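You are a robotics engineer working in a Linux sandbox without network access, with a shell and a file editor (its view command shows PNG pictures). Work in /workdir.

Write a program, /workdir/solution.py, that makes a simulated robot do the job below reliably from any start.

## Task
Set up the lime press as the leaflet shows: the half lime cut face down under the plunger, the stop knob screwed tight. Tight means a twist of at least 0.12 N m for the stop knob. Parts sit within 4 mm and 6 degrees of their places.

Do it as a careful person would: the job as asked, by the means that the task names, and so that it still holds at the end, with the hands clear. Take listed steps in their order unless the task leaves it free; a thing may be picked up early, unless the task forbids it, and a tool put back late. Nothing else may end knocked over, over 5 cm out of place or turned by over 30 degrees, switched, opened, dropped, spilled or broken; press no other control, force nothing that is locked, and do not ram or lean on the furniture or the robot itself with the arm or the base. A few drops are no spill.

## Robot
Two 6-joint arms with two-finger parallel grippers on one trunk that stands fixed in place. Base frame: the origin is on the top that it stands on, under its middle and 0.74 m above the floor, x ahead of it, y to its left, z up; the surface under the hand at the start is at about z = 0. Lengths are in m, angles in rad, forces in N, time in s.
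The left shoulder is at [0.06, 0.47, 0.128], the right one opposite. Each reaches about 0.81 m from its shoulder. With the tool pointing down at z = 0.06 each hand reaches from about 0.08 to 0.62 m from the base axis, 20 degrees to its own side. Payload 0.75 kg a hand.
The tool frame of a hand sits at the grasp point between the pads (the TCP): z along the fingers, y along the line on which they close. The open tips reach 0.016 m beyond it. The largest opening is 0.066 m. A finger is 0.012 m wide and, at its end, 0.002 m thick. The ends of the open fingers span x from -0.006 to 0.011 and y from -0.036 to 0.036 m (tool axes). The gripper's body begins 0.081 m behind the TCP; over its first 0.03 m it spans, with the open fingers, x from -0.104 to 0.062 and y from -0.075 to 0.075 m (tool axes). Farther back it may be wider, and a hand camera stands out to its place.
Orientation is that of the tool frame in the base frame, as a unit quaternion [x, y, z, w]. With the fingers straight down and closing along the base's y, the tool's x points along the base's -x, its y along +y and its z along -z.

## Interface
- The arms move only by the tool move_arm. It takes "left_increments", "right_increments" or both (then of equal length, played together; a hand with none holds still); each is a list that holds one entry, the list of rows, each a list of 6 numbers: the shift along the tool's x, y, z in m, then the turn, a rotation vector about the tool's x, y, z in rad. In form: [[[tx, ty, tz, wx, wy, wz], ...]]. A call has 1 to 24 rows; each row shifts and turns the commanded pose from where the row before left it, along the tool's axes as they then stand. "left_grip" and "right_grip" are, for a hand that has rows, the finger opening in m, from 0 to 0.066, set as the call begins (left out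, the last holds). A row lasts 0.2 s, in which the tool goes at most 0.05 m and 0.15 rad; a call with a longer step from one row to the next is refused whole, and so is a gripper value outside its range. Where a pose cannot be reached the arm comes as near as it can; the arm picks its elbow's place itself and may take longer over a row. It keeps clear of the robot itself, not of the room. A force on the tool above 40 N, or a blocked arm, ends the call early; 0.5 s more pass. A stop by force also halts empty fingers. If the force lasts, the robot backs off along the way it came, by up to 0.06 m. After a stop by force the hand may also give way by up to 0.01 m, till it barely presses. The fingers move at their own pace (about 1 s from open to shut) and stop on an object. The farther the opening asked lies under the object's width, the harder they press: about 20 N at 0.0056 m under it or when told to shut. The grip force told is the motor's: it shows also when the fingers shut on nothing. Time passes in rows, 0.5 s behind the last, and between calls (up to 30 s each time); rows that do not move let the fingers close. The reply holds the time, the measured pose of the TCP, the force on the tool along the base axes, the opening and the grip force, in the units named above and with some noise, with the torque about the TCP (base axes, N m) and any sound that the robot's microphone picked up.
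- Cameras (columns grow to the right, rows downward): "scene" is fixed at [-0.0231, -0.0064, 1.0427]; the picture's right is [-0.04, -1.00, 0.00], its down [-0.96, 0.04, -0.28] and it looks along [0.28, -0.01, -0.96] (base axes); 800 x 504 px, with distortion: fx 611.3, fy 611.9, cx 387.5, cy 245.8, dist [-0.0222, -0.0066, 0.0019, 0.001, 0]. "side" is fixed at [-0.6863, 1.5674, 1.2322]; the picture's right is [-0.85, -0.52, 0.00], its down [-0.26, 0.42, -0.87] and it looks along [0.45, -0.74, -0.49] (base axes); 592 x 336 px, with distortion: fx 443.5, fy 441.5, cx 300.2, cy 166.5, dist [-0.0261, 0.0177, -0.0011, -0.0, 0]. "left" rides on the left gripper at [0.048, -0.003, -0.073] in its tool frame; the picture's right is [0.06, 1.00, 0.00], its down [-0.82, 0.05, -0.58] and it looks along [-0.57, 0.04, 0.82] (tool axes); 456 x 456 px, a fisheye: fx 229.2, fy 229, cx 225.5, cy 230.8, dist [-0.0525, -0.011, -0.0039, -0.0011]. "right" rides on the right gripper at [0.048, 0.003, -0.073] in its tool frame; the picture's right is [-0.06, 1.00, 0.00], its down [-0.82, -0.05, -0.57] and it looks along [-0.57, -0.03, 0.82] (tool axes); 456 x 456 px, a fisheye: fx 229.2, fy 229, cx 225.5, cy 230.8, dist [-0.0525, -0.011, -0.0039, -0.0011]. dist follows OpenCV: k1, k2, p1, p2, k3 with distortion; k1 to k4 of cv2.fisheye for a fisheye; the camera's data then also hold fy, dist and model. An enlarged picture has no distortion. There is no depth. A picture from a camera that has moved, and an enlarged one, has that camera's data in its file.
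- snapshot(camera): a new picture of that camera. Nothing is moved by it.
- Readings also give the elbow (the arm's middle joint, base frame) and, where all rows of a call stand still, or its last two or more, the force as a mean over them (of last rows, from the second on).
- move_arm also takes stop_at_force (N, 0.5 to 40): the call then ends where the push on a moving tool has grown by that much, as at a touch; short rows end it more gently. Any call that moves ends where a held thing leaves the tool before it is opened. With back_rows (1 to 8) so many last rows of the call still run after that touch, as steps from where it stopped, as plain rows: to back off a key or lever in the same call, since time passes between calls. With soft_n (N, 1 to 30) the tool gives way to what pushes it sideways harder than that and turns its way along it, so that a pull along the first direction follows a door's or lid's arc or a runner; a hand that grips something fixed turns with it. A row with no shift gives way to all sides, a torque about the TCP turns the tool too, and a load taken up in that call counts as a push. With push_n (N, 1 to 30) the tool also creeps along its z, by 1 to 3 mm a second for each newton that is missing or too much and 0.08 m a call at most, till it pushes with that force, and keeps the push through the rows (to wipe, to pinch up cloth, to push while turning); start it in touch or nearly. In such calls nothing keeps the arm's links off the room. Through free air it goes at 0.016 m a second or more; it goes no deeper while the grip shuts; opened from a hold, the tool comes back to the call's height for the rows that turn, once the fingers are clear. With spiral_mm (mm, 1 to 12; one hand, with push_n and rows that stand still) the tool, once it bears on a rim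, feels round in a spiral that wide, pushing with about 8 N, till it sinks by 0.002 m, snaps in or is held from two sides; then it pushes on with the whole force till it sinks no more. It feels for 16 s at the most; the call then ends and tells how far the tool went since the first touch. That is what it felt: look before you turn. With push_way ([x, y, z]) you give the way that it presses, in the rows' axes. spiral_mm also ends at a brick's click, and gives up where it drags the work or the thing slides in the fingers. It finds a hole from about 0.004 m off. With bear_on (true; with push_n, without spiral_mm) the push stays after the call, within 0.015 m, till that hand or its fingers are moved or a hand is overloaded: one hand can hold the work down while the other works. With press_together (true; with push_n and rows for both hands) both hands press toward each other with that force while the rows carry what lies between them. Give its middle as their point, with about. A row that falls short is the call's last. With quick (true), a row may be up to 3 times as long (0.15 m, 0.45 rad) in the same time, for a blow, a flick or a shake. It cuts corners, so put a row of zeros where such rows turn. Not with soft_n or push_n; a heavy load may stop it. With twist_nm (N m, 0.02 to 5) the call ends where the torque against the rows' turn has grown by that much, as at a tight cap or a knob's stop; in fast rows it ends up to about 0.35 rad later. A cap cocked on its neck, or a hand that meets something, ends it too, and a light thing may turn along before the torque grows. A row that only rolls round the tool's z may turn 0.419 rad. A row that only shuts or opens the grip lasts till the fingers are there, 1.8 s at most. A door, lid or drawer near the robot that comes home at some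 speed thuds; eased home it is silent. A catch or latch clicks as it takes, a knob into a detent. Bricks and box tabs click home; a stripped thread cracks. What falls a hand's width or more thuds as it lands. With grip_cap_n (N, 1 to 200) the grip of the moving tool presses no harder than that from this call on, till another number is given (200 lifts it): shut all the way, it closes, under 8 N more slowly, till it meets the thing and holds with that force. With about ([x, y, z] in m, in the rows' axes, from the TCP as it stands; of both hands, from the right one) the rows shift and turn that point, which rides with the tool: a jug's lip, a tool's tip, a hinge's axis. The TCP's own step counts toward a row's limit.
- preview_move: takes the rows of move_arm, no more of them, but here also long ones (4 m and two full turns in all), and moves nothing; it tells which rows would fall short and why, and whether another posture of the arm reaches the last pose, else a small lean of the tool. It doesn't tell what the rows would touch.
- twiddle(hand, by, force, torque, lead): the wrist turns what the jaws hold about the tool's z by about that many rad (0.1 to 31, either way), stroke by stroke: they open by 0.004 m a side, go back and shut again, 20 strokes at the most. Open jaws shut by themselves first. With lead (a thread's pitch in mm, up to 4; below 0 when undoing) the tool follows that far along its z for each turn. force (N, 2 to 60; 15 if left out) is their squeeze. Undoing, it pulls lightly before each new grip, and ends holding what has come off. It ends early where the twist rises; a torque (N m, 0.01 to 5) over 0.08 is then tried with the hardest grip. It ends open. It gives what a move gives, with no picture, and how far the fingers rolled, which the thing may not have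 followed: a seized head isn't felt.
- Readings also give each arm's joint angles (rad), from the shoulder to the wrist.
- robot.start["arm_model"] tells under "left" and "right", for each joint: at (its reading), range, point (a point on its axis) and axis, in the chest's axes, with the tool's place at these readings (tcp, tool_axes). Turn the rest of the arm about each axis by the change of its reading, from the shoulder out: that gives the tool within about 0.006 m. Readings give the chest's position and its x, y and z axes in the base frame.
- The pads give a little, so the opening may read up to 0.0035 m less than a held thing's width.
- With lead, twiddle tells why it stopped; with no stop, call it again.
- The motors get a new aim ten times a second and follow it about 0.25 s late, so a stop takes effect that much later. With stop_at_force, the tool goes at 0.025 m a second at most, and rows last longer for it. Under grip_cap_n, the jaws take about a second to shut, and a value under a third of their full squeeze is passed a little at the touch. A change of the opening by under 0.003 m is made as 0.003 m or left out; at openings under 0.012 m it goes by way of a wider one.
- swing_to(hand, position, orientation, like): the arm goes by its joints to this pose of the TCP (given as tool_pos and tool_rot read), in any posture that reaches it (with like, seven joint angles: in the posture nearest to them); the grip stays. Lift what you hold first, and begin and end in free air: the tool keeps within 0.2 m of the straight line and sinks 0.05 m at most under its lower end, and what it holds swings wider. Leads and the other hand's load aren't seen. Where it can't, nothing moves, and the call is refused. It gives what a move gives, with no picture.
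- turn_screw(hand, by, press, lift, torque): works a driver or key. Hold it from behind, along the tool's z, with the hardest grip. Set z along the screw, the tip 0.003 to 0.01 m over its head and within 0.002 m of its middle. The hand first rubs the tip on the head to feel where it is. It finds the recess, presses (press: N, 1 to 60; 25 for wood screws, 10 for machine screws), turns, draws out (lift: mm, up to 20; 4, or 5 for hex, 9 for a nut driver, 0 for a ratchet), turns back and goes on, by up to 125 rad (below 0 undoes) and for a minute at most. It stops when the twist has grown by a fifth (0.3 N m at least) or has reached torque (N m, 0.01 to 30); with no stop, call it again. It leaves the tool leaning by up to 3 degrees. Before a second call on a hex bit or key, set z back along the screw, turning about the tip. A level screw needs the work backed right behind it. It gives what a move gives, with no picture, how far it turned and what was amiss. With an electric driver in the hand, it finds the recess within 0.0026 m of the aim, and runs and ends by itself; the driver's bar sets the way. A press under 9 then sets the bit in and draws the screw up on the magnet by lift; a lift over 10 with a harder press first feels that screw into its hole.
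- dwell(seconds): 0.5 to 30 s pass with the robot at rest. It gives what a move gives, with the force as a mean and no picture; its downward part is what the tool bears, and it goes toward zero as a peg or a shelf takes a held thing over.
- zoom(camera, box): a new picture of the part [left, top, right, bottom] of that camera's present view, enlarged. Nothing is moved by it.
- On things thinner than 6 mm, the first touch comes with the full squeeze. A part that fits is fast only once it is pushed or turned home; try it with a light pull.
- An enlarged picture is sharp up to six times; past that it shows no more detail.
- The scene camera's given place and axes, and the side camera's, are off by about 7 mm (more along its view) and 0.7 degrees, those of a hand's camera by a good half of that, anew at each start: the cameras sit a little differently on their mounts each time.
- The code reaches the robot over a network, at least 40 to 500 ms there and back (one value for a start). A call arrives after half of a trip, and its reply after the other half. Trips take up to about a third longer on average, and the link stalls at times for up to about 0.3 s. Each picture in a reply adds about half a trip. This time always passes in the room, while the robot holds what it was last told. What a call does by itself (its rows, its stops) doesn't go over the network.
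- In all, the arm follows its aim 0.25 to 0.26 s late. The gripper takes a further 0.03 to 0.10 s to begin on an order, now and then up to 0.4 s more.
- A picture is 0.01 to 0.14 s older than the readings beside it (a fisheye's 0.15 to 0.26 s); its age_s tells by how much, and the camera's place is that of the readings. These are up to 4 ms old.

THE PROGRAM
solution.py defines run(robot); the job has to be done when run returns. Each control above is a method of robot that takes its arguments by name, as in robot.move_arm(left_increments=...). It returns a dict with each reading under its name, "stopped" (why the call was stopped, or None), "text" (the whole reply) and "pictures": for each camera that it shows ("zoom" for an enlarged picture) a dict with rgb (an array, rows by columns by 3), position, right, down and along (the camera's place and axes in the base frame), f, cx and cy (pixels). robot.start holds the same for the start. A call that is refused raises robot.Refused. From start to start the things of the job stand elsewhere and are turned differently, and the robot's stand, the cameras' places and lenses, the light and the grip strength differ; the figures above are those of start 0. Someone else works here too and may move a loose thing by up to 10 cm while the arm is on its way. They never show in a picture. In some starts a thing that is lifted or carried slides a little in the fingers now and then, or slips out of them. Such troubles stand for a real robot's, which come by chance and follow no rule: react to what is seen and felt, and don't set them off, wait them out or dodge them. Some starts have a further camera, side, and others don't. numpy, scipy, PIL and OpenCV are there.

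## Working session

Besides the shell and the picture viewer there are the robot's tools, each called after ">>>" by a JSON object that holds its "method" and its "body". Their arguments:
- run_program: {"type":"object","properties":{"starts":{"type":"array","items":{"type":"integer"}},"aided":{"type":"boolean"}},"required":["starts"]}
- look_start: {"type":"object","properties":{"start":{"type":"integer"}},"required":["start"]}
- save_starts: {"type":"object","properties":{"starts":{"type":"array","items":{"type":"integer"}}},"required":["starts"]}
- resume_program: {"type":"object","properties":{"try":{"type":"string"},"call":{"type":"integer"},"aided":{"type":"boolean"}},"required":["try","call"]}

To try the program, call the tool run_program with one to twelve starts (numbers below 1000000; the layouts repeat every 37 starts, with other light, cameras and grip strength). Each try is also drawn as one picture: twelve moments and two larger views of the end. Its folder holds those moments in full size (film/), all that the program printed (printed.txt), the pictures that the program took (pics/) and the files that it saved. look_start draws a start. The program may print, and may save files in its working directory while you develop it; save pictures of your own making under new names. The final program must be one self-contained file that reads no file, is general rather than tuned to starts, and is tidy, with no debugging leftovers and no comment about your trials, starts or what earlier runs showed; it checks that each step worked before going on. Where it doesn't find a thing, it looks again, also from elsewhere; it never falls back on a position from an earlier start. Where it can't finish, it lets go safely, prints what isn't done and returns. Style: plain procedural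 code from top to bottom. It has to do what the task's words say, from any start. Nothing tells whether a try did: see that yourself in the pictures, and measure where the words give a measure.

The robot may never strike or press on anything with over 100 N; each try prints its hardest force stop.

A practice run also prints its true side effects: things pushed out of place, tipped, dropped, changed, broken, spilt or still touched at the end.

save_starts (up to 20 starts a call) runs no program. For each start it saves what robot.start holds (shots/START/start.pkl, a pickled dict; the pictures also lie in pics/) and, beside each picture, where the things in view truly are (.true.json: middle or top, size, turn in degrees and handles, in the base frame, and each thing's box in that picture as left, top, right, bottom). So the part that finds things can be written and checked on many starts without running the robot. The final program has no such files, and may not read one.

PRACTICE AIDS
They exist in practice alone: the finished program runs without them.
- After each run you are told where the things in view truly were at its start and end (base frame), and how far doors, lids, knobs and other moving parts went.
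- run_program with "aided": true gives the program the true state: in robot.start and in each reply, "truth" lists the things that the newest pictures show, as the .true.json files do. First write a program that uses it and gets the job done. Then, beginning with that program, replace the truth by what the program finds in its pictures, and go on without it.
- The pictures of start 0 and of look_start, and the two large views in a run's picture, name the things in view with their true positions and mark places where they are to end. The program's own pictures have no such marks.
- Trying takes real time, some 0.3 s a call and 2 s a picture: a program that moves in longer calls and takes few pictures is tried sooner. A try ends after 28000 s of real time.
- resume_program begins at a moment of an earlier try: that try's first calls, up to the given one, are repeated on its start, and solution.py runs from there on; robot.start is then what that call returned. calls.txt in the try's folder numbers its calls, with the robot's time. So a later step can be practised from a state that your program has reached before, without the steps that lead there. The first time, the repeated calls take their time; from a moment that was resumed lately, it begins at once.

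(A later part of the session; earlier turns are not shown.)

```bash
cd /workdir/dev; cat p09_travel.py p10_survey.py p11_handle.py
```

```text
# ---------------------------------------------------------------- getting about

LOOSE_THINGS = (np.eye(4), (0, 2000, 2000, 0, 65))
RISES = [rise * UP for rise in (0.02, 0.06, 0.11, 0.17)]
ASIDES = [rot_z(a) @ shift for a in np.arange(8) * np.pi / 4 for shift in ((0.06, 0, 0.005), (0.12, 0, 0.05))]


def anchor(hand):
    """Gives the arm its present pose outright, so that later rows start from a known command."""
    q = joints(hand) + np.mean(friction_band(hand, joints(hand)), axis=0)
    tool = tool_at(hand, q)
    try:
        now["reading"] = now["robot"].swing_to(
            hand=hand, position=tool[:3, 3].tolist(), orientation=Rotation.from_matrix(tool[:3, :3]).as_quat().tolist(),
            like=np.insert(q * READ_SIGNS[hand], 2, 0).tolist())
        arms[hand].update(command=q, trim=np.zeros(6), adrift=False)
    except now["robot"].Refused:
        pass


def toil(hand, path, skin, things, least, budget=np.inf):
    """How long and how narrow a path is. The last solid only counts as narrow; the others must leave the least room."""
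    total = 0.0
    for q in path:
        room = clearances(hand, q, skin, things)
        total += 1 + 10 * np.exp(-max(room.min(), 0) / (8 * MM))
        if total > budget or np.any((room < least)[:-1]):
            return np.inf
    return total


def ways_out(hand, tool, skin, things, wander):
    """Short ways from a pose, as joint readings with their toil: up, then aside, then so many in any direction."""
    first = joints_for(hand, tool)
    ways, dice = [(0.0, [first])], np.random.default_rng(0)

    def extend(cost, path, leg, margin):
        if joint_room(np.array(leg)).min() > min(0, joint_room(first).min() - 0.02):
            least = np.minimum(clearances(hand, path[-1], skin, things) - 1.5 * MM, margin)
            cost += 2 + toil(hand, leg, skin, things, least)
            ways.extend([(cost, path + leg + leg[-1:])] if cost < np.inf else [])

    for shifts, margin in ((RISES, 2 * MM), (ASIDES, 8 * MM)):
        for cost, path in list(ways):
            start = true_tool(hand, path[-1])
            for shift in shifts:
                extend(cost, path, straight(hand, start, shifted(start, shift), 12 * MM), margin)
    for _ in range(wander):
        cost, path = ways[dice.integers(len(ways))]
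        extend(cost, path, steps_between(hand, path[-1], path[-1] + dice.normal(0, 0.2, 6), 12 * MM), 10 * MM)
    return ways


def route(hand, goal, wander):
    """Joint readings that lead to the goal: out of this place, across, and in again. An empty hand keeps high."""
    held = arms[hand]["held"]
    skin, things = hand_skin(opening(hand), held), solids(also=[TABLE if held else LOOSE_THINGS])
    outs, backs = (ways_out(hand, end, skin, things, wander) for end in (true_tool(hand), goal))
    pairs = [(out_cost + back_cost, 0.3 * np.linalg.norm(out[-1] - back[-1]) / (18 * MM), out, back)
             for out_cost, out in outs for back_cost, back in backs]
    pairs.sort(key=lambda pair: pair[0] + pair[1])
    lowest, best = np.inf, None
    for count, (cost, length, out, back) in enumerate(pairs[:200] + pairs[200::len(pairs) // 400 + 1]):
        if cost + length > lowest or best and count > 120:
            break
        across = steps_between(hand, out[-1], back[-1], 18 * MM)
        cost += toil(hand, across, skin, things, min(3 * len(across) - 3, 12) * MM, lowest - cost)
        if cost < lowest:
            lowest, best = cost, out[1:] + across + back[::-1][1:]
    return best


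def travel(hand, goal):
    """Goes to a pose by a clear way, if there is one. Tells whether it got there."""
    if arms[hand]["adrift"] or np.abs(arms[hand]["trim"]).max() > 0.018:
        anchor(hand)
    path = route(hand, goal, 0) or route(hand, goal, 500)
    if path is not None and follow(hand, path):
        return True
    arms[hand]["missed"].append(joints_for(hand, goal))
    return False


def park(hand):
    """Takes the hand to its own side, where it hides nothing."""
    side = np.sign(SHOULDER[hand][1])
    goal = pose_of((0.3, 0.43 * side, 0.38), pointing(-15 * DEG * side, 12 * DEG))
    if "base" in belief:
        travel(hand, goal) or travel(hand, goal)
    else:
        tool = true_tool(hand)
        glide(hand, shifted(tool, max(0.29 - tool[2, 3], 0.01) * UP), 20 * MM)
        glide(hand, goal, 25 * MM)
    anchor(hand)


def lookout(hand, point, distance, side):
    """A comfortable pose from which the hand's camera sees a point from this far, and from so far to one side."""
    skin, things = hand_skin(opening(hand), arms[hand]["held"]), solids()
    choices = []
    for turn in np.arange(-120, 121, 15) * DEG:
        for tilt in np.array([-15, 0, 15, 30]) * DEG:
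            rot = pointing(heading(point - SHOULDER[hand]) + turn, tilt)
            sight = rot @ unit(np.array([-0.3, 0, 0.95]))
            tool = pose_of(point - distance * sight - rot @ arms[hand]["mount"][:3, 3], rot)
            cost = awkwardness(hand, [tool, shifted(tool, -0.02 * UP)], skin, things)
            choices.append((cost + 0.6 * abs(turn - side) + abs(tilt - 30 * DEG * abs(side)), tool))
    return min(choices, key=lambda choice: choice[0])[1]


# ---------------------------------------------------------------- the survey

def find(names, attempts=5, fallen=False):
    """Finds things anew: with the scene camera, then with the right hand's from several sides."""
    missing = list(names)
    for attempt in range(attempts):
        if not missing:
            break
        if attempt and "board" in belief:
            middle = belief["board"][:3, 3] + [0, (0, 0.12, -0.12, 0)[attempt - 1], 0]
            travel("right", lookout("right", middle, 0.36, (0, 0.5, -0.5, 1)[attempt - 1]))
        view = take("right" if attempt else "scene")
        if not now["room"]:
            map_room(view)
        for name in missing:
            belief.pop(name, None)
        missing = [name for name in missing if not pick_out(view, name, fallen)]
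    return not missing


def calibrate(hand):
    """Learns the arm's joint offsets from the base and the board, seen from three sides."""
    sure = 0
    for side in (0, 1, -1, 0.4, -0.4):
        travel(hand, lookout(hand, belief["base"][:3, 3] + 0.06 * UP, 0.26 if sure else 0.34, side))
        view = take(hand)
        for name in ("board", "base"):
            doubt = spread.copy()
            if look(view, name, 20 if sure else 60):
                if not sure:
                    spread[:] = doubt
                    look(view, name)
                sure += name == "base"
        if sure == 3:
            break
    return sure > 1


def face_threaded_post(hand):
    """Turns the base's frame so that its x points at the post with the thread."""
    lead = 0.0
    for side in (None, 0.8, -0.8, 0):
        if side is not None:
            travel(hand, lookout(hand, belief["base"][:3, 3] + 0.14 * UP, 0.22, side))
        view = take(hand)
        look(view, "base")
        for end in (1, -1):
            top = belief["base"] @ pose_of((end * POST_X, 0, 0.1515))
            near = close_up(view, carry(top, 0.02 * UP), 0.04)
            threaded, plain = (support(near, tip, top, doubt_of(1.5 * MM, 0.5 * DEG), 24)[0] for tip in POST_TIPS)
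            lead += end * (threaded - plain)
        if abs(lead) > 25:
            break
    if lead < 0:
        belief["base"] = belief["base"] @ pose_of(rot=rot_z(np.pi))


# ---------------------------------------------------------------- taking and setting down

STACK = ["base", "glass", "collar", "strainer", "lime", "bar", "knob"]
# The height of the fingertips on each part and its width there in mm, and the squeeze in N.
GRIPS = {"glass": (44, 51.6, 10), "collar": (9.5, 58, 10), "strainer": (10, 58, 10), "lime": (4.5, 45, 4.5),
         "bar": (45, 39.6, 18), "knob": (11, 28, 16)}
# How high each part sits over the underside of the one below, and how deep it goes into or over it, in mm.
SEATS = {"glass": (17.5, 8), "collar": (53, 7), "strainer": (14.8, 7), "lime": (13.2, 5), "bar": (25.5, 60),
         "knob": (53.3, 13)}
# To turn a tumbled part over: the height at which it is gripped and how far from the TCP in mm, and the lean in
# degrees from which it rights itself.
TURNING = {"glass": (40, 4, 20), "collar": (11, 13, 68), "strainer": (9, 13, 70), "lime": (2, 7, 59),
           "bar": (51, 8, 16), "knob": (20, 10, 12)}
AZIMUTHS = np.arange(0, 360, 6) * DEG
HOVER = 35 * MM
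THREAD_START = 178.3 * MM


def grip_on(name, azimuth, tilt):
    """The tool's pose in a part's frame, with the part's axis through the pads; through their ends if it is upright."""
    rot = pointing(azimuth, tilt)
    height, pad = GRIPS[name][0], (7 * np.sin(tilt), 0, 15)
    if is_tumbled(name):
        height, pad = TURNING[name][0], (0, 0, TURNING[name][1])
    return pose_of((height * UP - rot @ pad) * MM, rot)


def lifted(tool, rise):
    """The tool's pose raised in the plane between the fingers."""
    return shifted(tool, rise * unit(UP - tool[2, 1] * tool[:3, 1]))


def seat_of(name):
    """Where a part of the stack belongs: on the one below it, and toward the press's axis so that no drift adds up."""
    below = belief[STACK[STACK.index(name) - 1]]
    point = carry(below, SEATS[name][0] * MM * UP)
    point[:2] += (1 if name == "bar" else 0.55) * (belief["base"][:2, 3] - point[:2])
    if name == "knob":
        point = carry(belief["base"], (POST_X, 0, THREAD_START))
    return pose_of(point, belief["base"][:3, :3])


def costs_round(hand, pose, grip, rise, skin, things, step=1):
    """The awkwardness of a grip on a part at this pose, and above it, for each turn about the part's axis."""
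    here, costs = joints(hand), []
    for turn in AZIMUTHS[::step]:
        tool = pose @ pose_of(rot=rot_z(turn)) @ grip
        costs.append(awkwardness(hand, [tool, lifted(tool, rise)], skin, things)
                     + 0.05 * np.linalg.norm(joints_for(hand, tool) - here))
    return np.array(costs)


def free_spots(name):
    """A few level places on the board or beside it where a part has room."""
    points, size = GRID[::5, ::5].reshape(-1, 2), np.abs(skin_of(name)[:, :2]).max() + 12 * MM
    others = [(belief[other], body) for other in BODIES if other in belief and other not in (name, "board")
              for body in BODIES[other]]
    room = np.min([footprint(pose, body, points) for pose, body in others + ROBOT + now["room"]], axis=0) - size
    edge = footprint(belief["board"], BODIES["board"][0], points)
    merit = np.minimum(room, 0.07) - 0.4 * np.linalg.norm(points - belief["board"][:2, 3], axis=1)
    merit[(room < 0) | (np.abs(edge) < size) | (edge > 0.15) | (points[:, 0] < 0.12)] = -np.inf
    found = []
    while len(found) < 5 and merit.max() > -np.inf:
        found.append(points[np.argmax(merit)])
        merit[np.linalg.norm(points - found[-1], axis=1) < 0.07] = -np.inf
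    return [ground_under(point) for point in found]


def best_rest(hand, name, grip, places):
    """The cost and the tool's pose for leaving a part so that it stands upright, or else so that it lies ready for
    another turn. The part may have to fall the last bit, where the hand's body would touch the table first."""
    skin, things, steady = hand_skin(min(GRIPS[name][1] + 9, 66) * MM), solids([name]), TURNING[name][2]
    choices = [(1e6, None)]
    for lean, cost in ((0, 0), (steady / 2, 1), (steady, 2), (180 if name == "lime" else 90, 25)):
        for sign in (1, -1) if lean % 180 else (1,):
            tool = resting(name, np.zeros(3), rot_of(sign * lean * DEG * grip[:3, 1])) @ grip
            fall = max(0, 10 * MM - carry(tool, HAND_SKIN)[:, 2].min())
            for place in places if fall < 30 * MM else ():
                for turn in AZIMUTHS[::3]:
                    goal = pose_of(place + fall * UP, rot_z(turn)) @ tool
                    choices.append((awkwardness(hand, [goal, shifted(goal, HOVER * UP)], skin, things)
                                    + cost + fall / (2.5 * MM), goal))
    return min(choices, key=lambda choice: choice[0])


def best_grip(hand, name):
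    """The cost and the grip that suit best both where the part lies and where it is to go."""
    skin, choices = hand_skin(min(GRIPS[name][1] + 20, 66) * MM), [(1e6, None)]
    around, around_seat, places = solids(), solids([name]), free_spots(name)
    for tilt in (np.arange(-165, 166, 5) if is_tumbled(name) else np.arange(0, 46, 5)) * DEG:
        grip = grip_on(name, 0, tilt)
        costs = costs_round(hand, belief[name], grip, HOVER, skin, around)
        if not is_tumbled(name):
            there = costs_round(hand, seat_of(name), grip, (SEATS[name][1] + 16) * MM, skin, around_seat)
            costs += np.minimum(there, np.roll(there, len(there) // 2)) if name == "bar" else there.min()
            costs += 0.6 * (tilt - 28 * DEG)**2
        elif costs.min() < 8:
            costs += best_rest(hand, name, grip, places)[0]
        else:
            continue
        choices.append((costs.min(), grip_on(name, AZIMUTHS[np.argmin(costs)], tilt)))
    return min(choices, key=lambda choice: choice[0])


def holding(hand):
    return abs(opening(hand) / MM - GRIPS[arms[hand]["held"][0]][1] + 1.5) < 4.5


def let_go(hand):
    """Opens the fingers and draws the hand up. Where a rim keeps them from opening, it tries a little higher."""
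    name, held = arms[hand]["held"]
    width, lost = min(max(GRIPS[name][1], opening(hand) / MM) + 9, 66) * MM, not holding(hand)
    for _ in range(3):
        set_fingers(hand, width)
        if opening(hand) > width - 2.5 * MM:
            break
        set_fingers(hand, 0, GRIPS[name][2])
        glide(hand, shifted(true_tool(hand), 3 * MM * UP), 1.5 * MM)
    believe(name, true_tool(hand) @ held, doubt_of(2.5 * MM, 4 * DEG))
    if lost:
        del belief[name]
    arms[hand]["held"] = None
    glide(hand, lifted(true_tool(hand), HOVER), 5 * MM)


def lower(hand, goal, gap_left):
    """Lowers the held part till it hangs just over its seat, and no farther than lets the fingers open."""
    skin, things = hand_skin(opening(hand) + 6 * MM), solids()

    def is_tight(tool):
        return clearances(hand, joints_for(hand, tool), skin, things).min() < 2 * MM

    while gap_left < 8 * MM and is_tight(shifted(goal, gap_left * UP)):
        gap_left += 0.5 * MM
    goal = shifted(goal, gap_left * UP)
    glide(hand, goal, 2.5 * MM, touching=True)
    short = true_tool(hand)[2, 3] - goal[2, 3]
    if short > 1.5 * MM:
        glide(hand, shifted(goal, -min(short, 5 * MM) * UP), 2.5 * MM, touching=True)
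    for _ in range(3):
        if true_tool(hand)[2, 3] < goal[2, 3] - 0.8 * MM and is_tight(true_tool(hand)):
            glide(hand, shifted(goal, 1 * MM * UP), 1.5 * MM)
    return holding(hand)


def put_down(hand):
    """Empties the hand: what it still holds is left on a free spot, as nearly upright as can be."""
    for _ in range(3):
        name, held = arms[hand]["held"]
        goal = best_rest(hand, name, inverse(held), free_spots(name))[1] if holding(hand) else None
        if goal is not None and travel(hand, shifted(goal, HOVER * UP)):
            check_hold(hand)
            if np.linalg.norm(gap(held, arms[hand]["held"][1]) * [1, 1, 1, 0.03, 0.03, 0.03]) < 4 * MM:
                lower(hand, goal, 0.5 * MM)
                break
    let_go(hand)


def pick(hand, name):
    """Takes up a part in a way that lets it be set in its place, or be turned upright if it has tumbled."""
    _, width, force = GRIPS[name]
    set_fingers(hand, (width + 20) * MM)
    for rise, play, lean in ((0.09, 5 * MM, 5 * DEG), (HOVER, 2 * MM, 0.5 * DEG)):
        cost, grip = best_grip(hand, name)
        if cost > (60 if rise == HOVER else 1e5):
            return False
        above = [lifted(belief[name] @ grip, r) for r in np.linspace(rise, HOVER, 4)]
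        if not travel(hand, roomiest(hand, above)):
            return False
        loosen("board", doubt_of((1 * MM, 1 * MM, 0), (0, 0, 0.3 * DEG)))
        loosen(name, doubt_of((play, play, 0.2 * play), lean))
        view = take(hand)
        look(view, "board")
        if not look(view, name, 20):
            return False
        if width < 50:
            look(close_up(view, middle_of(name, belief[name]), 0.04), name)
        rest_on_top(name)
    goal = belief[name] @ grip
    settle(hand, lifted(goal, HOVER), 2 * MM, 2)
    if not (glide(hand, lifted(goal, 11 * MM), 5 * MM) and glide(hand, goal, 3 * MM) and settle(hand, goal, 1.4 * MM)):
        return False
    above = lifted(true_tool(hand), HOVER)
    held = inverse(true_tool(hand)) @ belief[name]
    set_fingers(hand, 0, force)
    held[1, 3] -= carry(held, GRIPS[name][0] * MM * UP)[1]
    arms[hand]["held"] = name, held
    if not holding(hand):
        let_go(hand)
        return False
    if glide(hand, above, 5 * MM) and check_hold(hand):
        return True
    put_down(hand)
    return False


def check_hold(hand, guides=()):
    """Measures the held part and the things it is to be set on. Gives those of them all that it saw."""
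    name, view = arms[hand]["held"][0], take(hand)
    if not (holding(hand) and look_at_held(view, hand)):
        return []
    seen = [guide for guide in guides if look(view, guide, 12)]
    if name in ("lime", "knob"):
        near = close_up(view, carry(belief[name], 5 * MM * UP), 0.033)
        look_at_held(near, hand)
        if "strainer" in seen and name == "lime":
            look(near, "strainer")
    return [name] + seen


def bring(hand, name):
    """Brings the held part over its seat, checking both by eye. Gives the tool's pose for the part in its seat."""
    depth, guides, looks = SEATS[name][1] * MM, ["base"] + now["placed"][-2:], 0
    skin, step = hand_skin(min(GRIPS[name][1] + 9, 66) * MM), len(AZIMUTHS) // 2 if name == "bar" else 1
    for _ in range(8):
        grip = inverse(arms[hand]["held"][1])
        turn = heading(true_tool(hand)[:3, 1]) - heading((seat_of(name) @ grip)[:3, 1])
        goal = seat_of(name) @ pose_of(rot=rot_z(np.pi * round(turn / np.pi) if name == "bar" else turn)) @ grip
        above = shifted(goal, (depth + 7 * MM) * UP)
        if looks > 1 and is_near(hand, above, (0.3 + 0.7 * looks) * MM):
            return goal
        if is_near(hand, above, 14 * MM) and in_reach(hand, above):
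            settle(hand, above, 1.2 * MM, 2)
        else:
            costs = costs_round(hand, seat_of(name), grip, depth + 12 * MM, skin, solids(), step)
            goal = seat_of(name) @ pose_of(rot=rot_z(AZIMUTHS[::step][np.argmin(costs)])) @ grip
            if costs.min() > 200 or not travel(hand, shifted(goal, (depth + 16 * MM) * UP)):
                return None
        seen = check_hold(hand, guides)
        if not seen:
            return None
        looks += len(seen) > 1
    return None


def start_on_thread(hand, goal):
    """Presses the held knob over the post's tip, feeling round for it if need be. Tells whether it went on."""
    low = shifted(goal, -4 * MM * UP)
    glide(hand, shifted(goal, 7 * MM * UP), 2.5 * MM)
    glide(hand, low, 1.5 * MM, touching=True)
    for radius in (0, 1.5 * MM, 2.5 * MM, 3.5 * MM):
        if radius:
            ring = [shifted(low, radius * rot_z(a)[:, 0]) for a in np.arange(20) * np.pi / 10] + [low]
            follow(hand, [joints_for(hand, pose) for pose in ring], touching=True)
        if true_tool(hand)[2, 3] < goal[2, 3] + 2.4 * MM:
            break
    return bool(check_hold(hand, ["base", "bar"])) and abs(belief["knob"][2, 3] - seat_of("knob")[2, 3]) < 2.6 * MM


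def see_in_place(hand, name, play=1 * MM):
    """Looks for a part where it belongs, and tells whether it is thereabouts."""
    view = take(hand)
    follow_base(view, play)
    seat = seat_of(name)
    if name == "knob":
        believe(name, shifted(seat, -3 * MM * UP), doubt_of((1 * MM, 1 * MM, 3 * MM), 0.5 * DEG))
        view = close_up(view, carry(seat, 12 * MM * UP), 0.035)
    else:
        facing = heading(belief[name][:3, 0]) if name in belief else heading(seat[:3, 0])
        aside = 6 * MM if name == "lime" else 3 * MM
        believe(name, pose_of(seat[:3, 3], rot_z(facing)), doubt_of((aside, aside, 3 * MM), 4 * DEG))
    tie(name, np.diag([1, 1, 1, 0, 0, 0]) @ np.eye(len(spread))[block("base")])
    return look(view, name, 20)


def is_seated(name, aside=3.6 * MM):
    miss = belief[name][:3, 3] - seat_of(name)[:3, 3]
    high_enough = miss[2] > (-9 if name == "knob" else -2.5) * MM
    return (np.linalg.norm(miss[:2]) < aside and miss[2] < 2.5 * MM and high_enough
            and angle_between(belief[name][:3, 2], UP) < (8 if name == "lime" else 5) * DEG)


def lies_in_strainer(name):
    return name == "lime" and not is_tumbled(name) and np.linalg.norm(gap(belief[name], seat_of(name))[:3]) < 11 * MM


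def centre_lime(hand):
    """A lime that lies in the strainer offers no grip. If a closer look shows it off centre, the fingers push it to
    the middle, closing just over the rim. Tells whether it sits then."""
    set_fingers(hand, 66 * MM)
    rise = 8 * MM
    for aside in np.array([2, 2.4, 3, 3.6]) * MM:
        seat, choices = seat_of("lime"), []
        across = 8 * np.cos(AZIMUTHS - heading((inverse(seat) @ belief["lime"])[:3, 3]))**2
        for tilt in np.arange(0, 46, 15) * DEG:
            grip = shifted(grip_on("lime", 0, tilt), (rise + 5 * MM * np.sin(tilt)) * UP)
            costs = costs_round(hand, seat, grip, HOVER, hand_skin(66 * MM), solids(["lime"])) + across
            choices.append((costs.min(), pose_of(rot=rot_z(AZIMUTHS[np.argmin(costs)])) @ grip))
        cost, grip = min(choices, key=lambda choice: choice[0])
        if cost > 60 or not (travel(hand, lifted(seat @ grip, HOVER)) and see_in_place(hand, "lime")):
            return False
        if is_seated("lime", aside):
            return True
        goal = seat_of("lime") @ grip
        if glide(hand, lifted(goal, 11 * MM), 5 * MM) and glide(hand, goal, 3 * MM) and settle(hand, goal, 1 * MM):
            set_fingers(hand, 36 * MM, GRIPS["lime"][2])
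            if opening(hand) > 44 * MM:
                rise += 2 * MM
            set_fingers(hand, 66 * MM)
        glide(hand, lifted(true_tool(hand), HOVER), 5 * MM)
    return False


def set_in_place(name):
    """Puts one part in its place with the right hand, and looks whether it sits there. A part that has tumbled is
    only turned and put down again."""
    tumbled = is_tumbled(name)
    if lies_in_strainer(name):
        return centre_lime("right")
    if is_seated(name):
        return True
    if not pick("right", name):
        return False
    goal = None if tumbled else bring("right", name)
    fall = (3.5 if name == "lime" else 1.2) * MM
    if goal is None or not (start_on_thread("right", goal) if name == "knob" else lower("right", goal, fall)):
        put_down("right")
        return False
    let_go("right")
    if not see_in_place("right", name):
        return False
    if lies_in_strainer(name):
        return is_seated(name, 2 * MM) or centre_lime("right")
    return is_seated(name)


def study(name, spot):
    """Looks closely, from one side and if need be from the other, how a part lies on a spot."""
    for side in (0.9, -0.9):
        travel("right", lookout("right", spot[:3, 3] + 0.02 * UP, 0.2, side))
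        view = take("right")
        follow_base(view, 1 * MM)
        near = close_up(view, spot[:3, 3] + 0.02 * UP, 0.8 * np.abs(skin_of(name)).max() + 0.025)
        if make_out(near, name, spot) and lowest_point(name, belief[name])[2] > spot[2, 3] - 8 * MM:
            return True
    belief.pop(name, None)
    return False


def relocate(name):
    """Looks for a part on the table, then on the press, then on the table again from nearer by."""
    for attempts in (1, 0, 5):
        if not attempts:
            if study(name, seat_of(name)):
                return
            continue
        park("right")
        if find([name], attempts, fallen=True):
            pose = belief[name]
            if study(name, pose_of(ground_under(middle_of(name, pose)), rot_z(heading(pose[:3, 0])))):
                rest_on_top(name)
                return


def take_stock():
    """After a setback: sees where the base now is, whether the last part placed still sits, and where the next is."""
    park("right")
    view = take("scene")
    if not follow_base(view, 25 * MM, 60):
        follow_base(view, 40 * MM, 200)
    loosen("board", doubt_of((10 * MM, 10 * MM, 0), (0, 0, 3 * DEG)))
    look(view, "board", 20)
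    top = belief[STACK[len(now["placed"])]][:3, 3]
    for side in (0.4, -0.4):
        travel("right", lookout("right", np.r_[top[:2], max(top[2], 0.1)], 0.24, side))
        if all(see_in_place("right", name, 4 * MM) and is_seated(name) for name in now["placed"][-1:]):
            break
    else:
        belief.pop(now["placed"].pop())
        return
    follow_base(take("right"), 4 * MM)
    for name in STACK[len(now["placed"]) + 1:][:1]:
        relocate(name)
```

```bash
cd /workdir/dev; cat p12_knob.py p13_run.py p08_see.py; cat lib.py L D N resume.py
```

```text
# ---------------------------------------------------------------- screwing the stop knob down

STROKE = 2.6
TIGHT = 0.12


def screwing_pose(hand, tilt):
    """The pose at which a stroke begins: the tool's axis through the knob's head, the wrist rolled back."""
    head = carry(belief["knob"], 20 * MM * UP)
    rot = pointing(heading(head - SHOULDER[hand]), tilt) @ rot_z(-STROKE)
    return pose_of(head - 6 * MM * rot[:, 2], rot)


def screwing_plan(hands):
    """The one of these hands that can best turn the knob, and the least lean with which it reaches there."""
    skin, things, choices = hand_skin(44 * MM), solids(["knob"]), []
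    for hand in hands:
        for tilt in np.arange(0, 25) * DEG:
            tool = screwing_pose(hand, tilt)
            cost = awkwardness(hand, [tool, shifted(tool, 25 * MM * UP)], skin, things)
            choices.append((cost + 12 * tilt + 0.3 * (hand == "left"), hand, tilt))
    return min(choices)[1:]


def roll(hand, angle, step, **options):
    """Turns the last joint alone to this angle."""
    start = arms[hand]["command"]
    count = int(abs(angle - start[5]) / step) + 1
    return send(hand, list(np.linspace(start, np.r_[start[:5], angle], count + 1)[1:]), **options)


def twist(hand, count):
    """The mean of so many readings of the torque on the last joint, with its friction."""
    felt = []
    for _ in range(count):
        felt.append(-true_tool(hand)[:3, 2] @ now["reading"][hand + "_ft_torque"])
        send(hand, [])
    return np.mean(felt)


def false_twist(hand):
    """How much of the torque may come from the pads' rocking on the knob, when the hand leans."""
    return 0.25 * angle_between(true_tool(hand)[:3, 2], -UP)


def bear_down(hand, depth):
    """Presses the knob down, which keeps the base from sliding and lets the hand follow the thread."""
    glide(hand, shifted(true_tool(hand), -depth * UP), 2 * MM, touching=True)


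def on_knob(hand):
    return 18 * MM < opening(hand) < 31 * MM


def grip_knob(hand):
    """Centres the open fingers on the knob, looking from above and again from round it, and shuts them lightly."""
    for play in (5 * MM, 1 * MM):
        if not see_in_place(hand, "knob", play):
            return False
        goal = screwing_pose(*screwing_plan([hand]))
        settle(hand, goal, 0.9 * MM)
    if is_near(hand, goal, 5 * MM):
        set_fingers(hand, 0, 12)
    return on_knob(hand)


def leave_knob(hand):
    """Draws the fingers back off the knob and opens them. If they have lost it, they open only once they are clear."""
    if on_knob(hand):
        set_fingers(hand, 42 * MM)
    glide(hand, true_tool(hand) @ pose_of(-25 * MM * UP), 5 * MM)
    set_fingers(hand, 42 * MM)


def runs_freely(hand, idle):
    """Turns the knob through one stroke, or till it resists. Adds the twists felt on the way to the idle ones."""
    bear_down(hand, 8 * MM)
    while arms[hand]["command"][5] < STROKE - 0.1:
        through = roll(hand, min(arms[hand]["command"][5] + 1.3, STROKE), 0.06, twist_nm=0.06 + false_twist(hand))
        felt = twist(hand, 3)
        if not (through and on_knob(hand)) or felt > 0.1 + false_twist(hand):
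            return False
        idle.append(felt)
    return True


def wring(hand, idle):
    """Turns on a little with the hardest grip. Gives the twist that this took, beyond the idle one."""
    set_fingers(hand, 0)
    bear_down(hand, 14 * MM)
    idle += false_twist(hand)
    for _ in range(11):
        roll(hand, min(arms[hand]["command"][5] + 0.04, JOINT_HIGH[5]), 0.02)
        felt = twist(hand, 5) - idle
        if felt > 1.7 * TIGHT:
            break
    return (felt + twist(hand, 5) - idle) / 2


def screw_down(hand):
    """Turns the knob stroke by stroke, till it is at the foot of the thread and tight in two grips running."""
    idle, free, firm = [0.04], True, 0
    for _ in range(16):
        gripped = grip_knob(hand)
        free = gripped and free and runs_freely(hand, idle)
        if not free and on_knob(hand):
            free = wring(hand, np.mean(idle)) < 1.15 * TIGHT
            firm = 0 if free else firm + 1
        leave_knob(hand)
        if not gripped or firm > 1 and belief["knob"][2, 3] < seat_of("knob")[2, 3] - 4.5 * MM:
            return gripped
        roll(hand, -STROKE, 0.13)
    return False


def tighten():
    """Screws the knob tight with the hand that suits, and takes that hand away."""
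    hand, tight = screwing_plan(SHOULDER)[0], False
    if hand == "left":
        park("right")
    if hand == "right" or calibrate(hand):
        set_fingers(hand, 42 * MM)
        tight = travel(hand, shifted(screwing_pose(*screwing_plan([hand])), 25 * MM * UP)) and screw_down(hand)
    park(hand)
    return tight


# ---------------------------------------------------------------- the job

PARTS = ["lime", "collar", "bar", "knob", "strainer", "glass"]
SETBACKS = 16


def assemble():
    """Sets the parts in their places in the leaflet's order, from the first that is missing. Tells whether all sit."""
    for name in STACK[len(now["placed"]) + 1:]:
        if not (name in belief and set_in_place(name)):
            return False
        now["placed"].append(name)
    return True


def run(robot):
    begin(robot)
    for hand in SHOULDER:
        park(hand)
    if not find(["board", "base"]):
        print("Not done: could not find the press and its board; nothing was moved")
        return
    find(PARTS, 1)
    if not calibrate("right"):
        print("Not done: the hand's camera could not make out the press; nothing was moved")
        return
    face_threaded_post("right")
    find(name for name in PARTS if name not in belief)
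    for _ in range(SETBACKS):
        if assemble() and tighten():
            return
        take_stock()
    park("right")
    print("Not done: the stop knob is not tight")
    for name in STACK[len(now["placed"]) + 1:]:
        print("Not done: the", name, "is not in its place")


# ---------------------------------------------------------------- looking

LEAST_SHARE = {"base": 0.6, "board": 0.7, "glass": 0.45, "collar": 0.5, "strainer": 0.5, "lime": 0.5, "bar": 0.5,
               "knob": 0.5}


def take(camera, box=None):
    """A new picture, or an enlarged part of one, as a view."""
    if box is None:
        picture = now["robot"].snapshot(camera=camera)["pictures"][camera]
    else:
        picture = now["robot"].zoom(camera=camera, box=box)["pictures"]["zoom"]
    view = dict(view_of(picture, true_camera(camera)), camera=camera)
    for finger in at_fingers(FINGER_HULL, opening(camera)) if camera in arms else ():
        cover(view, carry(true_tool(camera), finger))
    return view


def close_up(view, point, radius):
    """An enlarged picture of so much round a point of this view."""
    rows, cols = view["open"].shape
    half = np.clip(radius * view["f"] / np.linalg.norm(point - view["pose"][:3, 3]), rows / 12, rows / 4.6)
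    half = np.array([half * cols / rows, half])
    middle = np.clip(project(view, point), half + 1, [cols, rows] - half - 2)
    return take(view["camera"], [int(v) for v in np.r_[middle - half, middle + half]])


def aim(view, name):
    """Brings a view up to what is now believed, ready for fitting this thing."""
    for hand, arm in arms.items():
        if arm["held"]:
            belief[arm["held"][0]] = true_tool(hand) @ arm["held"][1]
    view["pose"] = true_camera(view["camera"])
    view["blockers"] = [({"pieces": SHAPES["base"]["pieces"][1:]} if other == "base" else SHAPES[other], belief[other])
                        for other in SHAPES if other in belief and other not in (name, "board")
                        and np.linalg.norm(gap(belief[other], belief[name])[:3]) < 0.28]


def look(view, name, tries=0):
    """Fits a thing where it should be in the view and, if it is there, learns from it."""
    aim(view, name)
    links = links_of(view["camera"], name)
    before = links @ spread @ links.T
    trust = np.linalg.inv(before)
    pose, share, information = fit([view], SHAPES[name], belief[name], before, tries)
    step = gap(pose, belief[name])
    if share < LEAST_SHARE[name] or step @ trust @ step > 60:
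        return False
    sight = np.r_[pose[:3, 3] - view["pose"][:3, 3], 0, 0, 0] * (0.003 if name in ("base", "board") else 0.012)
    error = doubt_of(0.3 * MM, 0.25 * DEG) + np.outer(sight, sight)
    damping = np.linalg.inv(np.eye(6) + (information - trust) @ error)
    after = np.linalg.inv(trust + damping @ (information - trust))
    learn(links, after @ damping @ information @ step, before, (after + after.T) / 2)
    return True


def look_at_held(view, hand):
    """Measures how the held thing sits in the fingers. The lime's round outline says too little of its lean."""
    name, tool = arms[hand]["held"][0], true_tool(hand)
    aim(view, name)
    axes, best = np.kron(np.eye(2), tool[:3, :3]), LEAST_SHARE[name]
    axes[:3, 3:] = np.cross(belief[name][:3, 3] - carry(tool, 10 * MM * UP), np.eye(3)) @ tool[:3, :3]
    for slip, swing, tries in ((2, 4, 0), (6, 12, 30), (6, 35, 90)):
        turn = np.full(3, 0.3) if name == "lime" else np.array([2, swing, 2])
        doubt = doubt_of(np.array([slip, 1, slip]) * MM, turn * DEG)
        pose, share, _ = fit([view], SHAPES[name], belief[name], axes @ doubt @ axes.T, tries)
        if share > best:
            arms[hand]["held"], best = (name, inverse(tool) @ pose), share + 0.05
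        if best > LEAST_SHARE[name] + (0.1 if tries else 0.2):
            break
    return best > LEAST_SHARE[name]


def is_tumbled(name):
    return belief[name][2, 2] < 0.75


def lowest_point(name, pose):
    downhill = -unit(UP - pose[:3, 2] * pose[2, 2])
    return min((carry(pose, piece["at"] + z * UP) + r * downhill
                for piece in SHAPES[name]["pieces"] for r, z in piece.get("corners", ())), key=lambda point: point[2])


def middle_of(name, pose):
    return carry(pose, max(body[4] for body in BODIES[name]) / 2 * MM * UP)


def resting(name, point, rot):
    """The pose of a part that is turned like this and lies on this point."""
    pose = pose_of(rot=rot)
    return shifted(pose, point - np.r_[middle_of(name, pose)[:2], lowest_point(name, pose)[2]])


def ground_under(point):
    """The point on the table, the board or the base's plate under this one."""
    tops = [BODIES[top][0][4] * MM for top in ("board", "base")
            if footprint(belief[top], BODIES[top][0], point[:2]) < 0]
    return np.r_[point[:2], max(tops, default=0)]


def rest_on_top(name):
    """Takes in that a loose part rests on the board or the table, and flat unless it leans on an edge or has tumbled.
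    The lean of the lime follows from how far it overhangs."""
    pose, lowest, board = belief[name], lowest_point(name, belief[name]), (belief["board"], BODIES["board"][0])
    edge = footprint(*board, pose[:2, 3])
    level, normal = 10 * MM * (edge < -5 * MM or edge < 5 * MM < lowest[2]), UP
    off = {top: footprint(belief[top], BODIES[top][0], carry(pose, skin_of(name))[:, :2]).min() > 3 * MM
           for top in ("board", "base")}
    if name == "lime" and -2 * MM < edge < 21 * MM:
        outward = unit(footprint(*board, pose[:2, 3] + np.eye(2) * MM) - edge)
        lean = np.arctan2(10 * MM, edge + 21 * MM)
        level, normal = 22.3 * MM * np.sin(lean), np.r_[outward * np.sin(lean), np.cos(lean)]
    links = np.zeros((3, len(spread)))
    if off["base"] and (level or off["board"]) and pose[2, 2] > (0.8 if name == "lime" else 0.95):
        links[:, block(name)] = np.eye(6)[2:5]
        miss = np.r_[level - pose[2, 3], np.cross(pose[:3, 2], normal)[:2]]
        error = np.array([0.2 * MM, 0.2 * DEG, 0.2 * DEG])
    else:
        links[0, block(name)] = np.r_[UP, np.cross(lowest - pose[:3, 3], UP)]
        floor = ground_under(lowest)[2] if is_tumbled(name) or level else 0
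        links, miss, error = links[:1], np.array([floor - lowest[2]]), np.array([0.5 * MM])
    if abs(miss[0]) < (12 if off["base"] else 6) * MM:
        before = links @ spread @ links.T
        after = np.linalg.inv(np.linalg.inv(before) + np.diag(error**-2))
        learn(links, after @ (miss / error**2), before, after)


def follow_base(view, play, tries=12):
    """Looks at the base, which may have been pushed by so much, and takes along what stands on it."""
    riders = {name: inverse(belief["base"]) @ belief[name] for name in now["placed"]}
    loosen("base", doubt_of((play, play, 0), (0, 0, 12 * play)))
    seen = look(view, "base", tries)
    for name, pose in riders.items():
        belief[name] = belief["base"] @ pose
    return seen


def suppose(camera, name, pose, doubt):
    """Starts anew with a thing whose place on the table is known only as this camera sees it."""
    believe(name, pose, doubt)
    links = links_of(camera, name)
    links[:, block(name)] = 0
    tie(name, -np.diag([1, 1, 0, 0, 0, 1]) @ links)


# ---------------------------------------------------------------- finding things by colour

CELL = 2 * MM
GRID = np.stack(np.meshgrid(np.arange(-0.04, 0.8, CELL), np.arange(-0.76, 0.44, CELL), indexing="ij"), axis=-1)
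WORKPLACE = (np.linalg.norm(GRID - SHOULDER["right"][:2], axis=-1) < 0.72) & (GRID[..., 0] < 0.63)
LYING = doubt_of((6 * MM, 6 * MM, 5 * MM), (12 * DEG, 12 * DEG, 6 * DEG))
ON_ITS_SIDE = doubt_of((6 * MM, 6 * MM, 3 * MM), (5 * DEG, 5 * DEG, 12 * DEG))


def from_above(view, height):
    """The view laid on the level at this height: green over red, green over blue and brightness, as logarithms
    from those of the wooden top, and where it shows anything."""
    pixels = project(view, np.dstack([GRID, np.full(GRID.shape[:2], height)]))
    shown = in_sight(view, pixels)
    flat = cv2.GaussianBlur(sampled(view["rgb"], pixels).astype(np.float32), (0, 0), 1)
    red, green, blue = np.log(flat + 8).transpose(2, 0, 1)
    tones = np.array([green - red, green - blue, green])
    wood = shown & (tones[0] < np.percentile(tones[0][shown], 20) + 0.05)
    return *(tones - np.median(tones[:, wood], axis=1)[:, None, None]), shown


def footprint(pose, body, points):
    """How far points on the table lie outside an upright solid."""
    x, half_x, half_y, radius, _ = np.array(body) * MM
    offset = np.abs((points - pose[:2, 3]) @ rot_z(heading(pose[:3, 0]))[:2, :2] - [x, 0]) - [half_x, half_y]
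    return np.linalg.norm(np.maximum(offset, 0), axis=-1) + np.minimum(offset.max(axis=-1), 0) - radius


def colour_match(view, name):
    """Where the view, seen from above, has the colour of this thing and shows no other known one."""
    level = {"board": 10, "base": 16, "glass": 35, "bar": 32}.get(name, 20) * MM
    green, yellow, bright, free = from_above(view, level)
    grey = (green > 0.08) & (green < 0.27) & (yellow < -0.1)
    board, tint = np.zeros_like(free), (0.19, -0.26, 0)
    if "board" in belief and name != "board":
        board = footprint(belief["board"], BODIES["board"][0], GRID) < 0
        if (board & free & grey).any():
            tint = [np.median(tone[board & free & grey]) for tone in (green, yellow, bright)]
    glassy = cv2.GaussianBlur(np.clip(green - yellow * tint[0] / tint[1], -0.03, 0.08), (0, 0), 1.5)
    glassy -= np.clip(cv2.blur(np.minimum(glassy, 0.03), (61, 61)), 0, None)
    _, labels, stats, _ = cv2.connectedComponentsWithStats((bright < min(tint[2], 0) - 0.45).astype(np.uint8))
    match = {
        "board": grey & (np.abs(bright) < 0.27),
        "base": (green > 0.25) & (yellow < 0.2),
        "lime": (green > 0.2) & (yellow > 0.25),
        "collar": (green < 0.15) & (yellow > 0.25),
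        "bar": (green > 0.3) & (yellow < 0.2) | (green < -0.13),
        "knob": (labels > 0) & (stats[labels, cv2.CC_STAT_AREA] * CELL**2 < 0.002),
        "strainer": (yellow < -0.1) & ((bright > -0.6) & (green < np.where(board, tint[0] - 0.03, 0.24))
                                       | (bright > np.where(board, tint[2] + 0.11, 0.2))),
        "glass": (bright > -0.4) & (glassy > 0.022) & (green < 0.36) & (yellow < 0.1),
    }[name] & free & WORKPLACE
    eye = view["pose"][:3, 3]
    grounds = ("board",) if name in ("bar", "glass", "strainer") else ("board", "base")
    others = [(belief[other], body) for other in BODIES if other in belief and other not in (name, *grounds)
              for body in BODIES[other]]
    for pose, body in others + now["room"] + ROBOT:
        for height in (pose[2, 3], pose[2, 3] + min(body[4] * MM, 0.2)):
            match &= footprint(pose, body, eye[:2] + (GRID - eye[:2]) * (eye[2] - height) / (eye[2] - level)) > 3 * MM
    return match.astype(np.float32)


def spots(match, body):
    """The few poses on the table at which the match best fills a solid's footprint but not its surroundings."""
    reach = int((np.hypot(body[1], body[2]) + body[3] + 25) * MM / CELL)
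    near = np.stack(np.indices((2 * reach + 1,) * 2), axis=-1) * CELL - reach * CELL
    turns = np.arange(0, 180, 4) * DEG if body[1] else [0]
    scores = []
    for turn in turns:
        outside = footprint(pose_of(rot=rot_z(turn)), body, near)
        core, ring = outside < 0, (outside > 10 * MM) & (outside < 24 * MM)
        scores.append(cv2.filter2D(match, -1, (core / core.sum() - 0.7 * ring / ring.sum()).astype(np.float32)))
    best, found = cv2.GaussianBlur(np.max(scores, axis=0), (0, 0), 2), []
    while len(found) < 3 and best.max() > 0.25:
        cell = np.unravel_index(np.argmax(best), best.shape)
        found.append(pose_of([*GRID[cell], 0], rot_z(turns[np.argmax([score[cell] for score in scores])])))
        best[np.linalg.norm(GRID - GRID[cell], axis=-1) < max(reach * CELL, 35 * MM)] = 0
    return found


def make_out(view, name, spot):
    """Looks for a part that lies on a spot in any way: upright, upside down or on its side."""
    believe(name, spot, LYING)
    aim(view, name)
    ways, choices = [(0, 0, LYING), (np.pi, 0, LYING)], []
    for tilt in {"lime": (), "knob": (69, 93)}.get(name, (90,)):
        ways += [(tilt * DEG, turn, ON_ITS_SIDE) for turn in np.arange(12) * np.pi / 6]
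    for tilt, turn, doubt in ways:
        guess = resting(name, spot[:3, 3], rot_z(heading(spot[:3, 0]) + turn) @ rot_x(tilt))
        choices.append(support(view, SHAPES[name], guess, doubt, 12 if doubt is ON_ITS_SIDE else 24))
    suppose(view["camera"], name, max(choices, key=lambda choice: choice[0])[1], LYING)
    if look(view, name):
        return True
    del belief[name]
    return False


def pick_out(view, name, fallen):
    """Looks for a thing all over a view, by its colour and then by its edges."""
    view["pose"] = true_camera(view["camera"])
    for spot in spots(colour_match(view, name), BODIES[name][0]):
        loose = name not in ("board", "base")
        if loose and "board" in belief:
            edge = footprint(belief["board"], BODIES["board"][0], spot[:2, 3])
            spot[2, 3] = np.interp(edge, (-0.01, 0.03), (0.01, 0))
        suppose(view["camera"], name, spot, LYING if loose else ON_TABLE)
        size = np.abs(skin_of(name)).max()
        near = view if name == "board" else close_up(view, spot[:3, 3] + 0.02 * UP, 0.8 * size + 0.03)
        if not (make_out(near, name, spot) if fallen else look(near, name, 30)):
            continue
        if loose and "board" in belief and "base" in belief:
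            rest_on_top(name)
        if not loose or -12 * MM < lowest_point(name, belief[name])[2] < (30 if fallen else 22) * MM:
            return True
    belief.pop(name, None)
    return False


def map_room(view):
    """Takes the wall where the wooden top ends on the right, and the leaflet, as solids to keep clear of."""
    green, yellow, bright, shown = from_above(view, 0)
    wood = (np.abs(green) < 0.035) & (np.abs(yellow) < 0.08) & (np.abs(bright) < 0.35) & shown
    wall = GRID[0, np.argmax(wood.sum(axis=0) > 60), 1]
    now["room"] = [(pose_of((0, wall - 0.5, 0)), (0, 2000, 500, 0, 1000))]
    paper = (bright > 0.2) & (yellow < -0.1) & shown & (GRID[..., 0] > 0.3) & (GRID[..., 1] > wall + 0.05)
    paper = cv2.morphologyEx(paper.astype(np.uint8), cv2.MORPH_CLOSE, np.ones((5, 5)))
    count, labels, stats, _ = cv2.connectedComponentsWithStats(cv2.morphologyEx(paper, cv2.MORPH_OPEN, np.ones((7, 7))))
    if count > 1 and stats[1:, cv2.CC_STAT_AREA].max() * CELL**2 > 0.01:
        sheet = GRID[labels == 1 + np.argmax(stats[1:, cv2.CC_STAT_AREA])]
        front = sheet[:, 0].min()
        right = sheet[sheet[:, 0] < front + 0.05, 1].min()
        now["room"].append((pose_of((front + 0.2, right + 0.21, 0)), (0, 200, 215, 0, 270)))
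import glob
exec(''.join(open(p).read() for p in sorted(glob.glob('/workdir/dev/p[0-9]*_*.py'))))
from ut import *
np.set_printoptions(precision=1,suppress=True,linewidth=220)
def run_dir(r): return (glob.glob(f'/workdir/runs/{r}')+glob.glob(f'/workdir/runs/{r}*'))[0]
def load_cp(r,tag):
    n,b,s,a,room=pickle.load(open(run_dir(r)+f'/cp_{tag}.pkl','rb'))
    belief.clear(); belief.update(b); spread[:]=s; arms.update({h: dict({"missed": []}, **v) for h, v in a.items()}); now.update(room=room[0],placed=room[1])
def load_view(r,k):
    v=pickle.load(open(run_dir(r)+'/views.pkl','rb'))[k]
    belief.clear(); belief.update(v['belief']); now['reading']=v['reading']
    for h in v['held']: arms[h]['held']=v['held'][h]
    return v
def names_of(leaving_out=()):
    held=[a['held'][0] for a in arms.values() if a['held']]
    return [n+str(i) for n in BODIES for i,b in enumerate(BODIES[n]) if n in belief and n not in leaving_out and n not in held]+['table','foot','foot2','trunk','s1','s2','s3','s4','wall','leaflet','x']
def audit(hand,path,width,every=1):
    skin=hand_skin(width,arms[hand]['held']); things=solids(); N=names_of()
    for q in path[::every]:
        c=clearances(hand,q,skin,things); k=np.argmin(c); t=true_tool(hand,q)
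        elbow,wrist,_,_=links_at(hand,q+belief[hand]); pts=np.concatenate([carry(t,skin),np.linspace(wrist,elbow,10)])
        j=np.argmin(distances(things,pts)[k])
        print(t[:3,3]/MM,'q',q.round(2).tolist(),N[k],'%.1f'%(c[k]/MM),skin[j]/MM if j<len(skin) else 'arm')
def rebuild(v):
    """A saved view, ready for fitting again."""
    belief.clear(); belief.update({k:b.copy() for k,b in v['belief'].items()}); now['reading']=v['reading']
    w=view_of(dict(v,rgb=cv2.imdecode(v['png'],1)),v['pose']); w['open']=cv2.imdecode(v['mask'],0); name=v['name']
    w['blockers']=[({"pieces": SHAPES["base"]["pieces"][1:]} if o=="base" else SHAPES[o], belief[o]) for o in SHAPES if o in belief and o not in (name,"board") and name in belief and np.linalg.norm(gap(belief[o],belief[name])[:3])<0.28]
    return w
def all_views(r): return pickle.load(open(run_dir(r)+'/views.pkl','rb'))
def tile(w,shape,pose,size=380):
    px=trace(w,shape,pose)[0]; im=w['rgb']
    if len(px): c=(px.min(0)+px.max(0))/2; h=max(np.ptp(px,axis=0).max()*0.7,40)
    else: c=np.array(im.shape[1::-1])/2; h=max(im.shape)/2
    s=size/(2*h); M=np.array([[s,0,size/2-s*c[0]],[0,s,size/2-s*c[1]]]); out=cv2.warpAffine(im,M,(size,size),flags=cv2.INTER_CUBIC)
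    for p in px: cv2.circle(out,tuple(np.round((M@[*p,1])*8).astype(int)),6,(255,0,0),-1,cv2.LINE_AA,3)
    return out
#!/bin/bash
# L run [from_time to_time [all]]
f=$(ls -d /workdir/runs/$1 /workdir/runs/$1* 2>/dev/null | head -1)/debug.txt
if [ -z "$2" ]; then grep -E "STOPPED|REFUSED|TEXT|CHECKPOINT|False|is_seated.*True|screwing_plan|wring|Error" $f | grep -vE " settle |is_seated.*False.*miss \[ *-?[0-9]{2,}" | sed -e 's/(the readings are.*//; s/; the commanded.*//; s/ right / /' | cut -c1-130
else awk -v a=$2 -v b=$3 '$1+0>=a && $1+0<=b' $f | { if [ -z "$4" ]; then grep -vE " glide | twist | fit right board"; else grep -E "$4"; fi; } | sed -e 's/(the readings are.*//; s/; the commanded.*//; s/ right / /; s/  */ /g; s/\[ /[/g' | cut -c1-170; fi
#!/bin/bash
f=$(ls -d /workdir/runs/$1 | head -1)/debug.txt
grep -E "DROPPING|STOPPED|REFUSED|Error| study | pick | lower |is_seated.*True|best_grip.*tilt ([5-9].|1..) |best_grip [a-z]+ [a-z]+ +$| find False|travel False" $f | awk -v a=${2:-0} -v b=${3:-99999} '$1+0>=a && $1+0<=b' | sed -e 's/ right / /; s/  */ /g; s/\[ /[/g; s/ c[0-9]* / /; s/([0-9]*s)//; s/miss.*at/at/' | cut -c1-90
#!/bin/bash
awk '/TRUTH/{f=1} f' /workdir/runs/$1*/debug.txt | grep -E "TRUTH|is_seated lime|centre_lime|STOPPED|settle|set_fingers|Error|pick|study|False" | sed "s/array//g; s/  */ /g; s/[()']//g" | cut -c1-125
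"""resume.py RUN TAG BODY.py : builds a solution that restores a checkpoint and runs BODY's later(robot)"""
import sys,glob,base64,pickle,os
f=(glob.glob(f'/workdir/runs/{sys.argv[1]}/cp_{sys.argv[2]}.pkl')+glob.glob(f'/workdir/runs/{sys.argv[1]}*/cp_{sys.argv[2]}.pkl'))[0]
raw=open(f,'rb').read()
open('/tmp/r.py','w').write(open(sys.argv[3]).read()+'\ndef job(robot):\n    restore(robot, %r)\n    later(robot)\n'%base64.b64encode(raw))
os.system('python3 /workdir/dev/build.py /tmp/r.py /workdir/dev/x_debug.py'); print('try',f.split('/')[-2],'call',pickle.loads(raw)[0])
```

```bash
cd /workdir/runs/074_start535; ls; ls film | head -20; sed -n 118,136p calls.txt | cut -c1-260; cat printed.txt | head; tail -12 calls.txt | cut -c1-200
```

```text
calls.txt
film.png
printed.txt
solution.py
118 340.0 s move_arm
119 340.4 s snapshot
120 343.9 s move_arm
121 346.4 s move_arm
122 346.8 s snapshot
123 349.7 s move_arm
124 352.2 s move_arm
125 354.2 s move_arm
126 356.9 s move_arm
127 357.3 s snapshot
128 359.6 s move_arm
129 361.8 s swing_to
130 368.2 s move_arm
131 373.9 s move_arm
132 375.8 s move_arm
133 376.1 s snapshot
134 376.9 s zoom
135 380.5 s move_arm
136 381.0 s snapshot
549 1312.7 s move_arm
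550 1313.8 s move_arm
551 1314.9 s move_arm
552 1316.0 s move_arm
553 1317.1 s move_arm
554 1318.2 s move_arm
555 1319.3 s move_arm
556 1321.1 s move_arm
557 1323.3 s move_arm
558 1325.0 s move_arm
559 1326.2 s swing_to
560 1348.6 s swing_tols: cannot access 'film': No such file or directory
```

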